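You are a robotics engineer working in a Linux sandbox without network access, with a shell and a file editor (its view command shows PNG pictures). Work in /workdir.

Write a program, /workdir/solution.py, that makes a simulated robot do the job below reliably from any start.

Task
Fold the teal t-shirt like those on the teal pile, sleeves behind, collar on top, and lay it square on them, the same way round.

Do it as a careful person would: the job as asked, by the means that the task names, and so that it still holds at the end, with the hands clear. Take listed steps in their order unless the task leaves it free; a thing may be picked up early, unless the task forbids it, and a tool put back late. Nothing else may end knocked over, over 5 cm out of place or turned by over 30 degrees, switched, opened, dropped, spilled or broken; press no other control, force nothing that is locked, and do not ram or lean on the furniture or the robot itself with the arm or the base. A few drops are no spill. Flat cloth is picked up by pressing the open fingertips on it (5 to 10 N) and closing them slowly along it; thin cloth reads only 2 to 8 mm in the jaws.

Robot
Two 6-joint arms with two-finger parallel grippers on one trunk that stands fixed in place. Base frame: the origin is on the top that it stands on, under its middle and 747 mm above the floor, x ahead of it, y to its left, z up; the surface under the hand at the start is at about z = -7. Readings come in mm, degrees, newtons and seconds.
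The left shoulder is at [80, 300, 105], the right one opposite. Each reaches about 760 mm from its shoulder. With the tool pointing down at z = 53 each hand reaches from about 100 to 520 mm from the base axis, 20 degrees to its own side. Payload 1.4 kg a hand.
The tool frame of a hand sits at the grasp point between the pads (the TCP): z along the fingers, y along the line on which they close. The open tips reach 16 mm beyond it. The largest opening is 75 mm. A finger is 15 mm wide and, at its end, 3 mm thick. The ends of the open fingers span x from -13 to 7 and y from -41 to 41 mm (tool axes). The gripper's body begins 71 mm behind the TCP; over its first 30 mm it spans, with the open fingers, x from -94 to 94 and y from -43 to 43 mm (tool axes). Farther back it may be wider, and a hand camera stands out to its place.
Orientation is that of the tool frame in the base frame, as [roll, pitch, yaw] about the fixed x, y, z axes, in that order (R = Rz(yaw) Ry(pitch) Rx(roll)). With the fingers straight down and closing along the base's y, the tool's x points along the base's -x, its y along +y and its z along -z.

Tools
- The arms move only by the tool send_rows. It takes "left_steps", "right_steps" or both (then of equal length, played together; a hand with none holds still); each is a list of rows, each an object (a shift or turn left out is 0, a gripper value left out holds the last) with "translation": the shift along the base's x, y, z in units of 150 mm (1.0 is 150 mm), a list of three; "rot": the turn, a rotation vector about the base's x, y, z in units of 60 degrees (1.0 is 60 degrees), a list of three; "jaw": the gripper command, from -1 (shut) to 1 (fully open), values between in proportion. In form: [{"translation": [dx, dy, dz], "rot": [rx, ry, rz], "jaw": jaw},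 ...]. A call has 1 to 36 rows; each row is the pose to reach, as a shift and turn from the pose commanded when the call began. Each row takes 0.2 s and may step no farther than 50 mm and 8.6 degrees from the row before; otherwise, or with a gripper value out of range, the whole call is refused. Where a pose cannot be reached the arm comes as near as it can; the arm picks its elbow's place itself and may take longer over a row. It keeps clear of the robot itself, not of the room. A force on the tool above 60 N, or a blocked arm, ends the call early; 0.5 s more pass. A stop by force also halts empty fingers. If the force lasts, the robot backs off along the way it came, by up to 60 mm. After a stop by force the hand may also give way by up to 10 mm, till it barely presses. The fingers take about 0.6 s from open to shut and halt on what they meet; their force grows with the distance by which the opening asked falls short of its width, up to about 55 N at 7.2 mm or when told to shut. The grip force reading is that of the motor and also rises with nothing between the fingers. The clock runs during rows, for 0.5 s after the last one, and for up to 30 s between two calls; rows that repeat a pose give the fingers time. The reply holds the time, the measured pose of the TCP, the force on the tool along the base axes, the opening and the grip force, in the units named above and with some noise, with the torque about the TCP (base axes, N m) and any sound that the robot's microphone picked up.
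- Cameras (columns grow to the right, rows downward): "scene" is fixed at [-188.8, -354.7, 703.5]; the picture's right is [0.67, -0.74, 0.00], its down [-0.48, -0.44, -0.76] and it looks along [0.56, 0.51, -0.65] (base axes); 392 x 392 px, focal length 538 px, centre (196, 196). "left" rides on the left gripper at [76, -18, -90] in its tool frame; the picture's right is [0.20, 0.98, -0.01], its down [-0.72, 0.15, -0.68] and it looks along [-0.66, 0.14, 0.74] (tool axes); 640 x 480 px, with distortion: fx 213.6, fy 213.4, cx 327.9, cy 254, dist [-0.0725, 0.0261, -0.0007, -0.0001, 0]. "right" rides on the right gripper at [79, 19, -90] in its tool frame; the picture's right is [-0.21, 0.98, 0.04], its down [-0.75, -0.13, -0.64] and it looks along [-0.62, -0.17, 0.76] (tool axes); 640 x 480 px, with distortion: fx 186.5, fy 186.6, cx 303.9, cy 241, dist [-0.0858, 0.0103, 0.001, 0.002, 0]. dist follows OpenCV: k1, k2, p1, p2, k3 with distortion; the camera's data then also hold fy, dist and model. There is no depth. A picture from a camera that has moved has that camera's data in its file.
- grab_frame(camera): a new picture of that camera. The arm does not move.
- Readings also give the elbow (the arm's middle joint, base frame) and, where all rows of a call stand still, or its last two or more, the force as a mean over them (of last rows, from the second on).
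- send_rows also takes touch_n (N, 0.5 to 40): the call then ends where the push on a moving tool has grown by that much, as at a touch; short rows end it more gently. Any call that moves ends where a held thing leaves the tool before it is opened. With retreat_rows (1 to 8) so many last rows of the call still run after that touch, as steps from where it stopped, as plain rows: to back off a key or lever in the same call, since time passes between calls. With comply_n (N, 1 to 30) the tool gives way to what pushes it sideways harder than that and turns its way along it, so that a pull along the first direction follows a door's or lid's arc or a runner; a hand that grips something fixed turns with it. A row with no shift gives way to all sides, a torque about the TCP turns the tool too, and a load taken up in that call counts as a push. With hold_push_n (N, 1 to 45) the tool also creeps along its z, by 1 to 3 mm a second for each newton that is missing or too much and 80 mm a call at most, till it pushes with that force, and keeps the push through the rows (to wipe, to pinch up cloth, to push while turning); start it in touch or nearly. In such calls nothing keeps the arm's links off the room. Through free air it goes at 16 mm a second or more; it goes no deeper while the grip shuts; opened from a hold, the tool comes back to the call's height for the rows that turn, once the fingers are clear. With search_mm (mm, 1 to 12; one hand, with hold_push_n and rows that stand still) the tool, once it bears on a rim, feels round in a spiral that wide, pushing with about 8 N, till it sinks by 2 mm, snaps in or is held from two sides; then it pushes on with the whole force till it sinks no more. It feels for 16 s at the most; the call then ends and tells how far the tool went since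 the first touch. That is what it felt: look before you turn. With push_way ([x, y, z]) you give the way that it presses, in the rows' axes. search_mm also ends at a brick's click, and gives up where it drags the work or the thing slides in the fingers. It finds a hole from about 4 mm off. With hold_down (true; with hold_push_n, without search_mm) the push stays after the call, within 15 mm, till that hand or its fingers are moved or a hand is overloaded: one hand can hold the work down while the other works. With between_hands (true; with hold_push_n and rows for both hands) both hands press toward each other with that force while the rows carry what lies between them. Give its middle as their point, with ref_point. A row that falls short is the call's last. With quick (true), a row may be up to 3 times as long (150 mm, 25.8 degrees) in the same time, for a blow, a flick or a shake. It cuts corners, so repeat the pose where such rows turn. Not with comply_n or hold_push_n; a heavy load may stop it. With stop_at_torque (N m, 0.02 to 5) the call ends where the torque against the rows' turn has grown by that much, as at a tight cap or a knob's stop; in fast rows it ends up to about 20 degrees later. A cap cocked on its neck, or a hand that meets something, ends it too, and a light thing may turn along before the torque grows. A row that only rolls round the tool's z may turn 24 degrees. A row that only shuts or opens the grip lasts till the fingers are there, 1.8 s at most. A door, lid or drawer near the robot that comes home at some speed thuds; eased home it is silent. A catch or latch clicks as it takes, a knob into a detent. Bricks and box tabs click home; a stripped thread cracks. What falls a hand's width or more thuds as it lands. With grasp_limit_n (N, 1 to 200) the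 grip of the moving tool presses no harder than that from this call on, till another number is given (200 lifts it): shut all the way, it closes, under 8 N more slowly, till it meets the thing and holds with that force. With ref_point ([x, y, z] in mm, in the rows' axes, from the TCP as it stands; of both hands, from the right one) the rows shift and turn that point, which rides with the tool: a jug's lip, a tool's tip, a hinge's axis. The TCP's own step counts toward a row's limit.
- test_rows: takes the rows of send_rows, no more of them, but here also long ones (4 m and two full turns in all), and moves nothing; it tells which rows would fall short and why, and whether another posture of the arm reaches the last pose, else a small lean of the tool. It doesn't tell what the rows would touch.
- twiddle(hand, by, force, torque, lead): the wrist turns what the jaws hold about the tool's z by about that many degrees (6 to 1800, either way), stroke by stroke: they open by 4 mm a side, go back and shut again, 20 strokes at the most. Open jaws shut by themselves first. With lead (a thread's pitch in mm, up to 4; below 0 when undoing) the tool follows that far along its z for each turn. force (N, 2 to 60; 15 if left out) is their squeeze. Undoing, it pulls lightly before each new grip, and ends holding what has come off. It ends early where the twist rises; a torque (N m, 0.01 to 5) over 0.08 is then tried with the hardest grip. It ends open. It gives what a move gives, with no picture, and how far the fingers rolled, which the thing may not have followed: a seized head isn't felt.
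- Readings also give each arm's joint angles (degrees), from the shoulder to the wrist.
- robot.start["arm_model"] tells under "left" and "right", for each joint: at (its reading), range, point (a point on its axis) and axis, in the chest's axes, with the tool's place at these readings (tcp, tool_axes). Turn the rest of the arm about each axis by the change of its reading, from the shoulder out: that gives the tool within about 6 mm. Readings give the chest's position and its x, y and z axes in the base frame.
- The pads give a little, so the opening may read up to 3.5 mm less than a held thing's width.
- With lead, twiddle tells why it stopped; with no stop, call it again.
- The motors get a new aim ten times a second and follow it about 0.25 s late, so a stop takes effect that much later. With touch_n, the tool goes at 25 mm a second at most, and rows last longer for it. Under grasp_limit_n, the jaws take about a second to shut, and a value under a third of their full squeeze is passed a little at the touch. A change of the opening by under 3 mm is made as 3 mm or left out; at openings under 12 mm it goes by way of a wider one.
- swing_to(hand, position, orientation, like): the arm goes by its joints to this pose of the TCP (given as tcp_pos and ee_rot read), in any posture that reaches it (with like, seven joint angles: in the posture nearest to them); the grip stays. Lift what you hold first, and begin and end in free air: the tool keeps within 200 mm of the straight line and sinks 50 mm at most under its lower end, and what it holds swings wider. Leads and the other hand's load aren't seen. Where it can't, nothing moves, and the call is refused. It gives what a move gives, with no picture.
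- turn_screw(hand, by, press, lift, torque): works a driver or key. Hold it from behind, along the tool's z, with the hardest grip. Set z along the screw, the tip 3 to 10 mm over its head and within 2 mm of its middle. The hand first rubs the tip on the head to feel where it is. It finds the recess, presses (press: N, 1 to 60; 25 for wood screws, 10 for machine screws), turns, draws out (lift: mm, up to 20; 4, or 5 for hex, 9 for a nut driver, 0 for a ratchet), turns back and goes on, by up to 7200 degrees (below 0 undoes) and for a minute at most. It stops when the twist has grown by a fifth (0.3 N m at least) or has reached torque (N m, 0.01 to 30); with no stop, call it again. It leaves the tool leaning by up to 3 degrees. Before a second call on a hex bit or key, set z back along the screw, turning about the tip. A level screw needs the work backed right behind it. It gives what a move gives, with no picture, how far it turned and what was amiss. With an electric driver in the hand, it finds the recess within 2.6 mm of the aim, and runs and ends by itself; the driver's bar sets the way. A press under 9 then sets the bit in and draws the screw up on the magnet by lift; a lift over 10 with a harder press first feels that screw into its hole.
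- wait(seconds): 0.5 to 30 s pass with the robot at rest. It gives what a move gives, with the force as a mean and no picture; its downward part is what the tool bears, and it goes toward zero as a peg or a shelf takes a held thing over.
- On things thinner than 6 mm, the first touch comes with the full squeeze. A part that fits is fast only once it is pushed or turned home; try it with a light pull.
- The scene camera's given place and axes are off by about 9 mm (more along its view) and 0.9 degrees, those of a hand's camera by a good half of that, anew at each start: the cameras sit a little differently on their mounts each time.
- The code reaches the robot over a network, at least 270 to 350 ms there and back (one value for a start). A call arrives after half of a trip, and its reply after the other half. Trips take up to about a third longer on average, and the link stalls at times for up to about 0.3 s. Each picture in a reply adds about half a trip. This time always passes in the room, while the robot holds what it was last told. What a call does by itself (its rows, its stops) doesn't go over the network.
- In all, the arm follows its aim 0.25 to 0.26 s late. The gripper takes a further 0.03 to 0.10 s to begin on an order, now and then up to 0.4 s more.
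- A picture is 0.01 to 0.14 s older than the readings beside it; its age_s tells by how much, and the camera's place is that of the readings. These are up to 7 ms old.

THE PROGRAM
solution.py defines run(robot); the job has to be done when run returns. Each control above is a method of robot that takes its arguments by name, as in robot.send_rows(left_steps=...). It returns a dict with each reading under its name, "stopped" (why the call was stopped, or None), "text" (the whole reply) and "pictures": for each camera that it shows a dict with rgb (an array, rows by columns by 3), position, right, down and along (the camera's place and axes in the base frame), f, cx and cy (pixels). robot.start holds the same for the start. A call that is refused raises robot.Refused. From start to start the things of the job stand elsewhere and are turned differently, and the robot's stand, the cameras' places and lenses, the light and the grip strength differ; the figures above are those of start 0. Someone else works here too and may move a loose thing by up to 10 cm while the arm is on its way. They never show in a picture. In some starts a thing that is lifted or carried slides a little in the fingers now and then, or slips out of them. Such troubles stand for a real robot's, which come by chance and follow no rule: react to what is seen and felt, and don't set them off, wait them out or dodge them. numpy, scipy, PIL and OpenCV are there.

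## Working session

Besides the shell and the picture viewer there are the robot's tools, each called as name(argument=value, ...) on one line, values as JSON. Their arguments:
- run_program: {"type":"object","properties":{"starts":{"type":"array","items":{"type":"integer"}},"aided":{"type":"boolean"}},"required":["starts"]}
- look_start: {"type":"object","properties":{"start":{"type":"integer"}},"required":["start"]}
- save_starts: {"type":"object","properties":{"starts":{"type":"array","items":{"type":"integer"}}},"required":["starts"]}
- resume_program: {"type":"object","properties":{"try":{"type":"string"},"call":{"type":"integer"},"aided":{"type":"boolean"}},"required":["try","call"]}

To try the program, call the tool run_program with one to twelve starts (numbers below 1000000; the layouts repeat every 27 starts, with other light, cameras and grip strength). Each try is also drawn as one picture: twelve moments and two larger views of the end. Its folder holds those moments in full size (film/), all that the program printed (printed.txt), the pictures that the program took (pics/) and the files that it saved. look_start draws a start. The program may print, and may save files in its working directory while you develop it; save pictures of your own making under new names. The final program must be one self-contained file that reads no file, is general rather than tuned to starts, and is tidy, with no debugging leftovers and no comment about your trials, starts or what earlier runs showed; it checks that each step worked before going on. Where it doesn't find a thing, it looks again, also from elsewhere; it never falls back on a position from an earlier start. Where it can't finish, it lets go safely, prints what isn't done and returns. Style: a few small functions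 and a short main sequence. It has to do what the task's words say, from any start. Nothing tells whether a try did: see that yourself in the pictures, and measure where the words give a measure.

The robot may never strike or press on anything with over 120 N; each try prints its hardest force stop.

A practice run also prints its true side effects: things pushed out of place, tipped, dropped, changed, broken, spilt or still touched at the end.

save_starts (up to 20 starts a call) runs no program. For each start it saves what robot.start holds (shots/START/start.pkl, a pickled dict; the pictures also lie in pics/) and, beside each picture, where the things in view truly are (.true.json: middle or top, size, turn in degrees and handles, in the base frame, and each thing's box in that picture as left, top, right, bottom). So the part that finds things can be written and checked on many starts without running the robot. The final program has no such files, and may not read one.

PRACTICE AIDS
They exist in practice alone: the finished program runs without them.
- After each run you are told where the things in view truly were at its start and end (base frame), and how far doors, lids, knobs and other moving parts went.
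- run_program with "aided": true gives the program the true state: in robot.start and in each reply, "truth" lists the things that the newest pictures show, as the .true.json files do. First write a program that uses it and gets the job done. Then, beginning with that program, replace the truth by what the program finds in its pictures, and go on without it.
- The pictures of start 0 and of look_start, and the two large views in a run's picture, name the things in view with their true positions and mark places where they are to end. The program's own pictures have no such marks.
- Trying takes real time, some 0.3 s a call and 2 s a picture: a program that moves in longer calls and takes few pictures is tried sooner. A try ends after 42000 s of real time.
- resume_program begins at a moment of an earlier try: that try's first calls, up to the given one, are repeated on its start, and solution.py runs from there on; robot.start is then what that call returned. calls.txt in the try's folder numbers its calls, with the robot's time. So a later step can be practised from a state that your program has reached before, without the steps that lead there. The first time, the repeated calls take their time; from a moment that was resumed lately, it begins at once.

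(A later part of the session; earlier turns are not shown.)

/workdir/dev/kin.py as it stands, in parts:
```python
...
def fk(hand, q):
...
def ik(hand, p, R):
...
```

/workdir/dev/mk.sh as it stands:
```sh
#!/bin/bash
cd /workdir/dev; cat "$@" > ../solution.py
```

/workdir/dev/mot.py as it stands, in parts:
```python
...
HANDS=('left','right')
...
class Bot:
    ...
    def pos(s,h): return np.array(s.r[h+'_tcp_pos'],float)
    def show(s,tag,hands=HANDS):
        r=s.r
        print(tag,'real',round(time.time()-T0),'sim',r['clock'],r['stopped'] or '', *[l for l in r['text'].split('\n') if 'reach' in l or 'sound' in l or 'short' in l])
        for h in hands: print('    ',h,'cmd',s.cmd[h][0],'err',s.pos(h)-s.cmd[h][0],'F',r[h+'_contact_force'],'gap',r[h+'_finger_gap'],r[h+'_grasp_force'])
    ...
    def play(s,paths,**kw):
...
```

```bash
cd /workdir; grep -v truth runs/005_start0/printed.txt | cut -c1-700 | head -34; cat runs/005_start0/calls.txt | tr '\n' ';'; ls runs/005_start0/pics | grep png | tr '\n' ' '
cat > dev/mont.py <<'E'
import sys,cv2,numpy as np,glob
# mont.py cols height files...
cols,H=int(sys.argv[1]),int(sys.argv[2]); ims=[]
for f in sys.argv[3:]:
    im=cv2.imread(f); im=cv2.resize(im,(round(im.shape[1]*H/im.shape[0]),H),interpolation=cv2.INTER_AREA if H<im.shape[0] else cv2.INTER_CUBIC)
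    cv2.putText(im,f.split('/')[-1][:-4],(4,14),0,0.5,(0,0,255),1); ims.append(im)
rows=[np.hstack(ims[i:i+cols]) for i in range(0,len(ims),cols)]
W=max(r.shape[1] for r in rows)
cv2.imwrite('/workdir/dev/m.png',np.vstack([np.pad(r,((0,0),(0,W-r.shape[1]),(0,0))) for r in rows]))
E
python3 dev/mont.py 4 330 $(ls runs/005_start0/pics/*.png | tail -10)
```

```text
over real 3 sim 3.7 
     left cmd [520.  75. 100.] err [-0.8 -0.2  7.3] F [-12.5, 6.5, -4.6] gap 75.0 0.0
     right cmd [ 525. -195.  100.] err [-7.9 -3.   5.1] F [-9.6, -2.7, -4.2] gap 75.0 0.0
swung real 5 sim 6.0 
     left cmd [520.  75.  80.] err [ -2.1   0.4 -12.7] F [10.4, -6.1, 2.1] gap 75.0 0.1
     right cmd [ 525. -195.   80.] err [-2.2 -1.9 13.2] F [0.5, -0.6, 1.0] gap 75.0 0.0
down real 7 sim 8.0 
     left cmd [520.  75.  40.] err [ -2.4   0.1 -13.9] F [12.2, -7.2, 1.6] gap 75.0 0.1
     right cmd [ 525. -195.   40.] err [ 1.4 -0.9 15.2] F [0.5, -0.7, 3.4] gap 75.0 0.0
down real 16 sim 9.7 
     left cmd [520.  75.  25.] err [-2.9  0.4 -9.4] F [11.7, -5.8, 0.7] gap 75.0 0.0
     right cmd [ 525. -195.   25.] err [ 1.7 -1.  14.5] F [0.8, 0.4, 1.9] gap 75.0 0.1
down real 28 sim 11.1 
     left cmd [520.  75.  20.] err [-2.4  0.2 -5.5] F [11.2, -5.6, 2.6] gap 75.0 0.1
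     right cmd [ 525. -195.   20.] err [ 2.3 -0.7 15.5] F [0.7, -1.4, 3.7] gap 75.0 0.1
down real 42 sim 12.6 
     left cmd [520.  75.  15.] err [-2.   0.  -0.8] F [10.6, -4.6, 5.2] gap 75.0 0.0
     right cmd [ 525. -195.   15.] err [ 3.2 -0.5 15.5] F [-0.4, -0.4, 2.6] gap 75.0 0.0
down real 56 sim 14.1 
     left cmd [520.  75.  10.] err [-1.2 -0.5  3.8] F [9.3, -4.6, 6.1] gap 75.0 0.0
     right cmd [ 525. -195.   10.] err [ 3.5 -0.6 15.2] F [0.1, -0.7, 2.9] gap 75.0 0.0
down real 68 sim 15.6 
     left cmd [520.  75.   5.] err [-0.4 -1.2  8.4] F [8.4, -4.4, 5.3] gap 75.0 0.0
     right cmd [ 525. -195.    5.] err [ 2.3 -0.5 13.8] F [-0.6, -1.4, 2.2] gap 75.0 0.2
down real 79 sim 17.0 
     left cmd [520.  75.   0.] err [ 1.  -2.4 13.2] F [9.1, -3.3, 7.8] gap 75.0 0.1
     right cmd [ 525. -195.    0.] err [ 3.4 -0.6 14.8] F [0.5, -0.7, 2.7] gap 75.0 0.2
down real 93 sim 18.5 
     left cmd [520.  75.  -5.] err [ 2.4 -3.2 17.6] F [7.1, -3.5, 7.3] gap 75.0 0.1
     right cmd [ 525. -195.   -5.] err [ 4.4 -0.6 15.3] F [1.7, -0.1, 4.3] gap 75.0 0.1
down real 106 sim 20.0 
     left cmd [520.  75. -10.] err [ 4.6 -5.  22.5] F [7.2, -3.4, 9.2] gap 75.0 0.1
     right cmd [ 525. -195.  -10.] err [ 6.6  0.3 20. ] F [0.9, 0.5, 5.3] gap 75.0 0.1
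pinch real 233 sim 35.6 
1 0.2 s test_rows;2 3.7 s send_rows;3 4.8 s swing_to;4 6.0 s swing_to;5 8.0 s send_rows;6 9.7 s send_rows;7 11.1 s send_rows;8 12.6 s send_rows;9 14.1 s send_rows;10 15.6 s send_rows;11 17.0 s send_rows;12 18.5 s send_rows;13 20.0 s send_rows;14 20.3 s grab_frame;15 20.9 s grab_frame;16 35.6 s send_rows;17 35.9 s grab_frame;18 36.5 s grab_frame;19 38.7 s send_rows;20 39.0 s grab_frame;21 39.6 s grab_frame;22 40.1 s grab_frame;23 44.3 s send_rows;24 44.6 s grab_frame;25 45.2 s grab_frame;26 45.7 s grab_frame;000_left.png 000_right.png 000_scene.png 017_left.png 018_right.png 021_left.png 022_right.png 024_left.png 025_right.png 026_scene.png 028_left.png 029_right.png 031_scene.png 
```

View /workdir/dev/m.png

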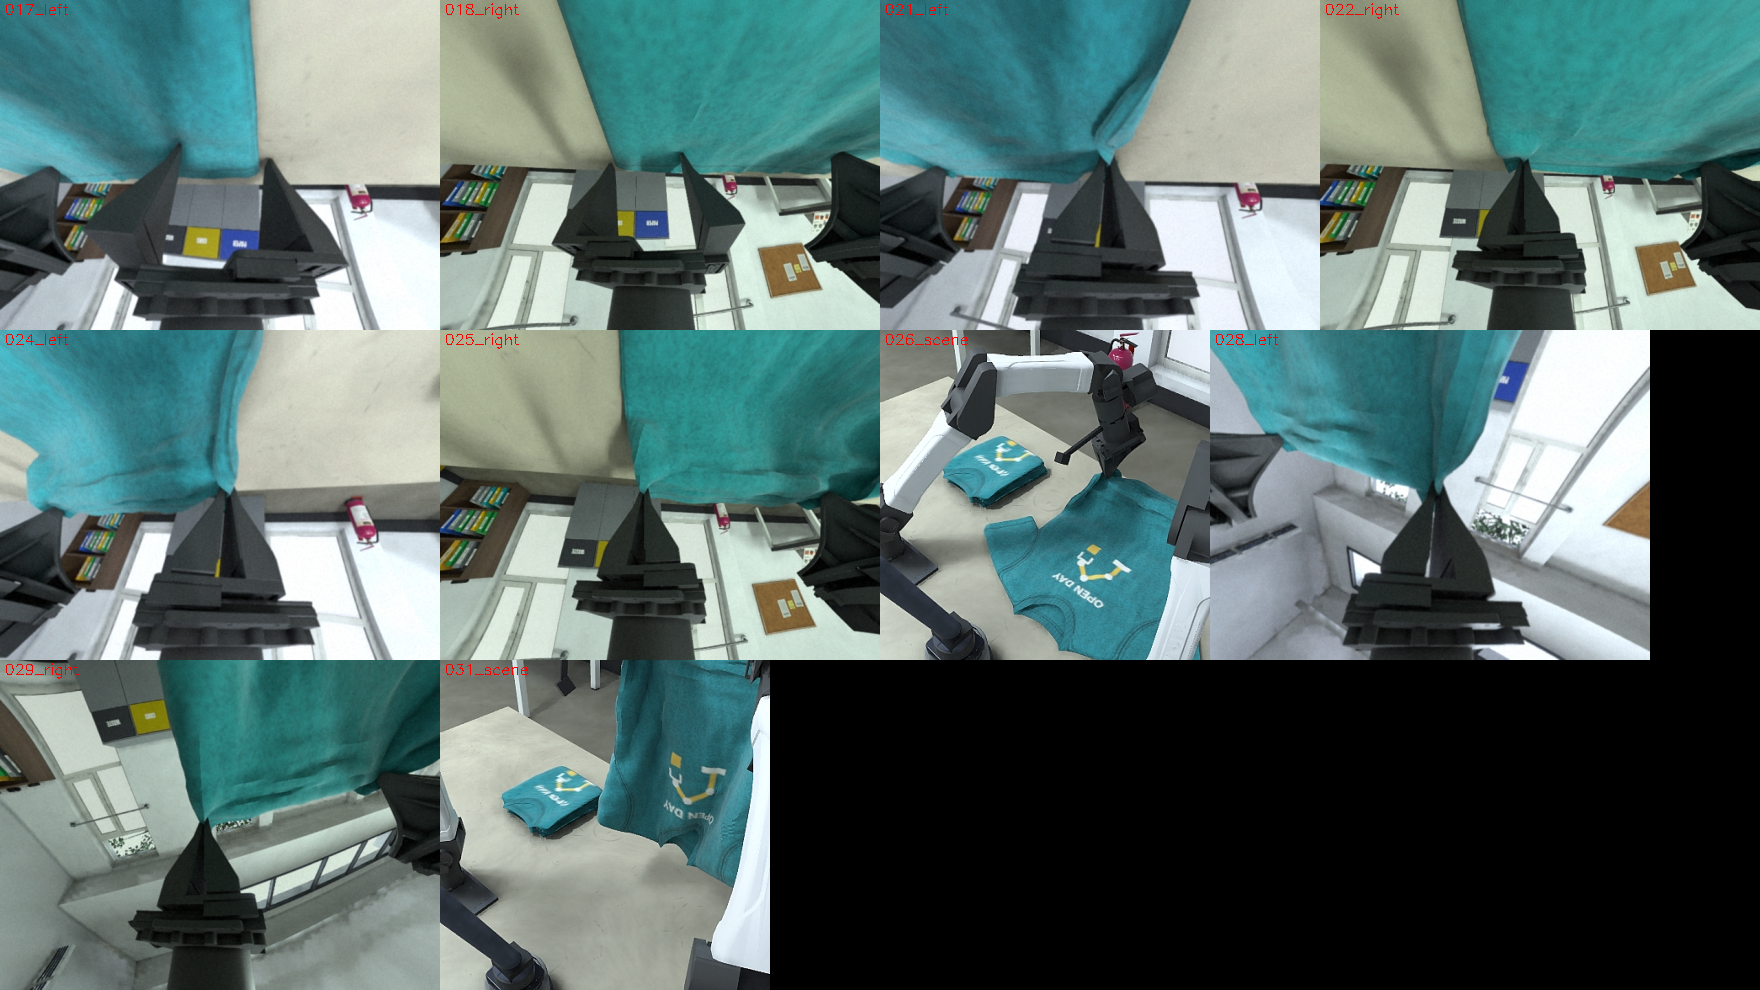

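```bash
cd /workdir; which gcc cc g++ clang; pip list 2>/dev/null | head -40; cat > dev/t3.py <<'E'
import sys; sys.path.insert(0,'dev')
from kin import *
import pickle
np.set_printoptions(precision=2,suppress=True,linewidth=200)
for i in [0,1,2,3,4,5,6,7,27]:
    s=pickle.load(open(f'shots/{i}/start.pkl','rb'))
    for h in ['left','right']:
        R=Rot.from_euler('xyz',s[h+'_ee_rot'],degrees=True).as_matrix(); p=s['pictures'][h]
        print(i,h,R.T@(p['position']-s[h+'_tcp_pos']),R.T@p['along'],R.T@p['right'],p['f'],p['cx'],p['cy'],p['dist']*100)
E
python3 dev/t3.py; head -c 900 runs/005_start0/printed.txt
```

```text
0 left [ 76.19 -17.98 -90.53] [-0.66  0.14  0.74] [ 0.2   0.98 -0.01] 213.6 327.9 254.0 [-7.25  2.61 -0.07 -0.01  0.  ]
0 right [ 78.38  17.52 -89.91] [-0.62 -0.17  0.76] [-0.21  0.98  0.04] 186.5 303.9 241.0 [-8.58  1.03  0.1   0.2   0.  ]
1 left [ 83.56 -15.01 -94.16] [-0.58  0.13  0.81] [0.23 0.97 0.02] 243.1 318.2 225.6 [-14.77   2.17   0.09   0.05   0.  ]
1 right [ 74.35   7.8  -88.73] [-0.69 -0.15  0.71] [-0.26  0.96 -0.06] 189.9 333.8 239.8 [-8.39  1.32  0.18  0.12  0.  ]
2 left [ 77.2  -10.7  -90.27] [-0.62  0.08  0.78] [ 0.1   0.99 -0.02] 205.3 309.1 240.5 [-11.27   2.54  -0.03   0.12   0.  ]
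2 right [ 74.89  17.61 -91.37] [-0.68 -0.18  0.71] [-0.17  0.98  0.09] 220.6 317.1 244.3 [-7.95  3.3  -0.18  0.05  0.  ]
3 left [ 78.96 -22.   -93.34] [-0.69  0.16  0.71] [ 0.16  0.99 -0.06] 204.0 321.3 236.0 [-9.86  2.6   0.1  -0.07  0.  ]
3 right [ 84.21  13.57 -93.37] [-0.62 -0.17  0.77] [-0.19  0.98  0.07] 226.8 325.4 240.2 [-11.82   3.95   0.02  -0.01   0.  ]
4 left [ 84.68 -21.82 -94.36] [-0.61  0.06  0.79] [0.17 0.98 0.05] 196.5 334.3 235.6 [-9.29  1.8   0.02 -0.06  0.  ]
4 right [ 84.25  17.69 -94.18] [-0.6  -0.09  0.8 ] [-0.22  0.97 -0.06] 208.9 319.4 244.9 [-8.27  2.78  0.17 -0.14  0.  ]
5 left [ 81.77 -19.31 -92.62] [-0.68  0.12  0.72] [0.23 0.97 0.05] 216.4 321.7 237.8 [-13.53   3.21   0.1    0.02   0.  ]
5 right [ 78.88  16.37 -90.34] [-0.69 -0.11  0.72] [-0.13  0.99  0.03] 243.6 337.0 248.0 [-13.98   4.74   0.01  -0.12   0.  ]
6 left [ 85.8  -11.92 -93.6 ] [-0.6   0.13  0.79] [0.27 0.96 0.05] 203.6 325.6 231.7 [-7.98  2.4  -0.01 -0.02  0.  ]
6 right [ 82.5   17.85 -91.23] [-0.61 -0.18  0.77] [-0.21  0.98  0.06] 237.8 329.3 241.2 [-14.72   4.57  -0.02   0.05   0.  ]
7 left [ 81.35 -10.75 -92.07] [-0.63  0.18  0.76] [ 0.16  0.98 -0.1 ] 201.3 327.0 225.6 [-7.52  2.14  0.06  0.07  0.  ]
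7 right [ 81.11  16.41 -93.2 ] [-0.57 -0.14  0.81] [-0.21  0.98  0.03] 225.0 307.9 239.9 [-7.22  3.31 -0.01 -0.07  0.  ]
27 left [ 75.67 -14.99 -90.68] [-0.69  0.2   0.7 ] [ 0.24  0.97 -0.04] 223.7 307.8 242.6 [-12.42   3.31   0.02  -0.21   0.  ]
27 right [ 78.49  17.99 -94.4 ] [-0.66 -0.18  0.73] [-0.25  0.97  0.01] 230.6 307.3 236.6 [-14.99   3.62  -0.08   0.1    0.  ]
{'stopped': None, 'text': 'left hand would fall short: row 1 (row 1: joint 4 at its end (1 is at the shoulder); short by 112.0 mm and 0.0 degrees; no clear posture reaches the last pose from here; it does with the tool turned by [0.0, -30.0, 0.0] degrees about the base axes)\nright hand would fall short: row 1 (row 1: joint 4 at its end (1 is at the shoulder); short by 124.0 mm and 0.0 degrees; no clear posture reaches the last pose from here; it does with the tool turned by [0.0, -30.0, 0.0] degrees about the base axes)', 'left hand would fall short': 'row 1 (row 1: joint 4 at its end (1 is at the shoulder); short by 112.0 mm and 0.0 degrees; no clear posture reaches the last pose from here; it does with the tool turned by [0.0, -30.0, 0.0] degrees about the base axes)', 'right hand would fall short': 'row 1 (row 1: joint 4 at its end (1 is at the shoulder); short by 124.0 mm and 0.0 dewhich: no gcc in (/usr/local/sbin:/usr/local/bin:/usr/sbin:/usr/bin:/sbin:/bin)
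which: no cc in (/usr/local/sbin:/usr/local/bin:/usr/sbin:/usr/bin:/sbin:/bin)
which: no g++ in (/usr/local/sbin:/usr/local/bin:/usr/sbin:/usr/bin:/sbin:/bin)
which: no clang in (/usr/local/sbin:/usr/local/bin:/usr/sbin:/usr/bin:/sbin:/bin)
```

```bash
cd /workdir; cat > dev/t4.py <<'E'
import sys; sys.path.insert(0,'dev')
from kin import *
import pickle,cv2
np.set_printoptions(precision=0,suppress=True,linewidth=200)
al=np.array([-.63,.13,.766]); ri=np.array([.2,.98,0]); al/=np.linalg.norm(al); ri-=al*(ri@al); ri/=np.linalg.norm(ri); C=np.array([ri,np.cross(al,ri),al]); cp=np.array([81,-16,-92.])
def view(q,P):
    p,R=fk('left',q); o=p+R@cp; c=(P-o)@R@C.T
    x,y=c[:,0]/c[:,2],c[:,1]/c[:,2]
    ok=(c[:,2]>0)&(abs(x)<1.45)&(abs(y)<1.08)&(x*x+y*y<2.6)&~((y>-0.12)&(abs(x)<np.minimum(0.12+(y+.12)*0.8,0.8)))
    d=np.linalg.norm(P-o,axis=1); res=d*d/o[2]/215
    return ok,res,p,o,R
rng=np.random.default_rng(0)
for name,(x0,x1,y0,y1) in dict(shirt=(80,600,-300,300),pile=(220,560,230,580),all=(80,620,-300,560),near=(80,330,-280,280)).items():
    X,Y=np.meshgrid(np.linspace(x0,x1,14),np.linspace(y0,y1,16)); P=np.stack([X.ravel(),Y.ravel(),0*X.ravel()],1)
    def sc(q):
        ok,res,p,o,R=view(q,P)
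        if p[2]<130 or o[2]<150 or np.hypot(*p[:2])<200 or np.hypot(*o[:2])<150: return -1
        return ok.mean()-0.08*(res*ok).sum()/max(ok.sum(),1)
    lo=np.array([-40,-40,25,-83,10,-110]);hi=np.array([90,70,150,83,170,110])
    out=[]
    for k in range(5):
        Q=rng.uniform(lo,hi,(100,6)); q=max(Q,key=sc); s=sc(q)
        for it in range(1200):
            n=np.clip(q+rng.normal(0,12*(1-it/1200)+1,6),lo,hi); t=sc(n)
            if t>s:q,s=n,t
        ok,res,p,o,R=view(q,P); print(name,q,'cov %.2f res %.1f'%(ok.mean(),res[ok].mean()),'tcp',p,'cam',o,'look',100*R@al)
E
python3 dev/t4.py
```

```text
shirt [-25.  19.  89.  83.  33.  56.] cov 0.94 res 3.9 tcp [405. 287. 208.] cam [381. 314. 326.] look [ 20. -25. -95.]
shirt [-20.  -1. 127.  51.  31.  74.] cov 0.90 res 3.7 tcp [345. 230. 149.] cam [320. 259. 267.] look [ 21. -27. -94.]
shirt [ 33. -25.  60.  83.  78.  96.] cov 0.90 res 3.6 tcp [192. 123. 477.] cam [ 91. 119. 549.] look [ 81.   0. -59.]
shirt [ 44. -10.  48.  83.  88. 106.] cov 0.86 res 3.4 tcp [232.  63. 482.] cam [140.  56. 564.] look [ 75.   2. -67.]
shirt [-31.  -2. 104.  83.  35.  62.] cov 0.92 res 3.8 tcp [339. 282. 242.] cam [311. 301. 361.] look [ 23. -18. -96.]
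pile [-12. -17.  79.  76.  98. 101.] cov 1.00 res 2.5 tcp [358. 343. 352.] cam [345. 249. 431.] look [ 13.  74. -66.]
pile [-22.  -7.  73.  76.  99. -91.] cov 1.00 res 2.6 tcp [339. 489. 343.] cam [244. 521. 415.] look [ 77. -23. -59.]
pile [ 24. -19.  90.  83. 143. -57.] cov 0.99 res 2.7 tcp [295. 364. 353.] cam [190. 370. 419.] look [ 84.  -1. -54.]
pile [ -7. -25.  91.  72.  95.  80.] cov 1.00 res 2.6 tcp [330. 306. 313.] cam [286. 209. 377.] look [ 37.  76. -53.]
pile [-15. -27.  95.  65. 108. -85.] cov 1.00 res 2.7 tcp [289. 458. 333.] cam [184. 478. 395.] look [ 85. -13. -51.]
all [ 13. -37. 108.  83.  84. -28.] cov 0.77 res 5.0 tcp [203. 271. 220.] cam [103. 328. 265.] look [ 80. -45. -39.]
all [  90.  -33.  125.   83.  135. -105.] cov 0.91 res 3.4 tcp [208. 150. 217.] cam [201. 155. 341.] look [   9.   -4. -100.]
all [  87.  -27.  126.   77.  135. -107.] cov 0.90 res 3.4 tcp [217. 133. 202.] cam [210. 133. 326.] look [   9.   -1. -100.]
all [ 34. -31.  79.  83.  72.  57.] cov 0.79 res 4.3 tcp [160. 128. 374.] cam [ 49. 150. 425.] look [ 88. -20. -43.]
all [ 17. -40.  92.  83.  55.  40.] cov 0.80 res 4.5 tcp [142. 152. 342.] cam [ 31. 185. 386.] look [ 88. -28. -38.]
near [  90.  -40.  119.   82.  105. -108.] cov 0.99 res 2.4 tcp [145. 138. 203.] cam [200. 163. 311.] look [-42. -22. -88.]
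near [ 36. -19. 107.  83. 108. -27.] cov 0.99 res 3.5 tcp [241. 252. 193.] cam [162. 302. 274.] look [ 63. -38. -68.]
near [37.  7. 88. 83. 70. 29.] cov 0.95 res 2.1 tcp [232.  76. 180.] cam [167. 101. 283.] look [ 49. -20. -85.]
near [ -8. -10.  82.  22. 139.  30.] cov 0.00 res nan tcp [424. 464. 446.] cam [415. 357. 385.] look [10. 88. 47.]
near [  -4.  -40.  150.  -22.   10. -110.] cov 0.77 res 3.9 tcp [314. 160. 301.] cam [370. 269. 316.] look [-43. -90. -11.]/workdir/dev/t4.py:26: RuntimeWarning: Mean of empty slice.
  ok,res,p,o,R=view(q,P); print(name,q,'cov %.2f res %.1f'%(ok.mean(),res[ok].mean()),'tcp',p,'cam',o,'look',100*R@al)
numpy/_core/_methods.py:144: RuntimeWarning: invalid value encountered in scalar divide
  ret = ret.dtype.type(ret / rcount)
```

```bash
cd /workdir; cat >> dev/mot.py <<'E'
    def q(s,h): return ik(h,s.pos(h),Rot.from_euler('xyz',s.r[h+'_ee_rot'],degrees=True).as_matrix())
    def joints(s,goals,jaw=None,hold=1):
        q0={h:ik(h,*s.cmd[h]) for h in goals}
        n=1
        while True:
            paths={h:[fk(h,q0[h]+(np.array(goals[h])-q0[h])*i/n) for i in range(n+1)] for h in goals}
            if all(np.linalg.norm(a[0]-b[0])<48 and Rot.from_matrix(a[1]@b[1].T).magnitude()<np.radians(8.4) for p in paths.values() for a,b in zip(p,p[1:])): break
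            n+=1
        s.play({h:[(*x,s.jaw[h] if jaw is None else jaw) for x in p[1:]+p[-1:]*hold] for h,p in paths.items()})
E
cat > dev/e.py <<'E'
def run(robot):
    b=Bot(robot); log=[]
    def rec(tag,pics=()):
        e={'tag':tag,'cmd':{h:ik(h,*b.cmd[h]) for h in HANDS},'r':{k:v for k,v in b.r.items() if k!='pictures'},'pics':{}}
        for c in pics:
            r=robot.grab_frame(camera=c); e['pics'][c]=r['pictures'][c]; e['truth']=r.get('truth')
        log.append(e); b.show(tag,())
    for h in HANDS:
        for d in [(0,0,1),(3,0,0)]:
            print(robot.test_rows(**{h+'_steps':[{'translation':list(d)}]})['text'][:130])
    rec('start')
    side=[-25,10,97,80,33,58]
    b.joints({h:side for h in HANDS},jaw=-1); rec('side',('left','right','scene'))
    b.joints({h:[-15,-22,92,68,105,-85] for h in HANDS}); rec('pile',HANDS)
    b.joints({h:[10,-25,100,80,88,-10] for h in HANDS},jaw=1); rec('fwd',HANDS)
    for h in HANDS:
        for q in [[37,7,88,80,70,29],[38,-10,55,80,85,100],[30,25,55,80,60,90],[20,35,55,80,90,-50],[30,48,48,68,90,0],[50,20,105,55,90,60],[10,-25,100,80,88,-10]]:
            b.joints({h:q}); rec('v',(h,))
    rng=np.random.default_rng(0)
    q=np.array([10,15,80,65,88,10.])
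    for k in range(14):
        b.joints({h:q+rng.normal(0,[1,2,4][k%3],6) for h in HANDS},hold=k%2*3); rec('j')
    pickle.dump(log,open('log.pkl','wb'))
E
dev/mk.sh kin.py mot.py e.py; python3 -c "
import sys; sys.path.insert(0,'dev')
from kin import *
for q in [[37,7,88,80,70,29],[38,-10,55,80,85,100],[30,25,55,80,60,90],[20,35,55,80,90,-50],[30,48,48,68,90,0],[50,20,105,55,90,60],[10,-25,100,80,88,-10],[10,15,80,65,88,10.]]: print(fk('left',q)[0].round())
"
```

```text
[239.  69. 180.]
[263.  68. 452.]
[371. -20. 262.]
[476. 185. 140.]
[484.  55.  73.]
[239.  28.  22.]
[249. 268. 229.]
[431. 221. 158.]
```

```bash
cd /workdir; sed -i 's/\[50,20,105,55,90,60\]/[50,8,100,60,90,60]/; s/\[30,48,48,68,90,0\]/[30,45,48,70,90,0]/' dev/e.py; dev/mk.sh kin.py mot.py e.py
```

```text
(no output)
```

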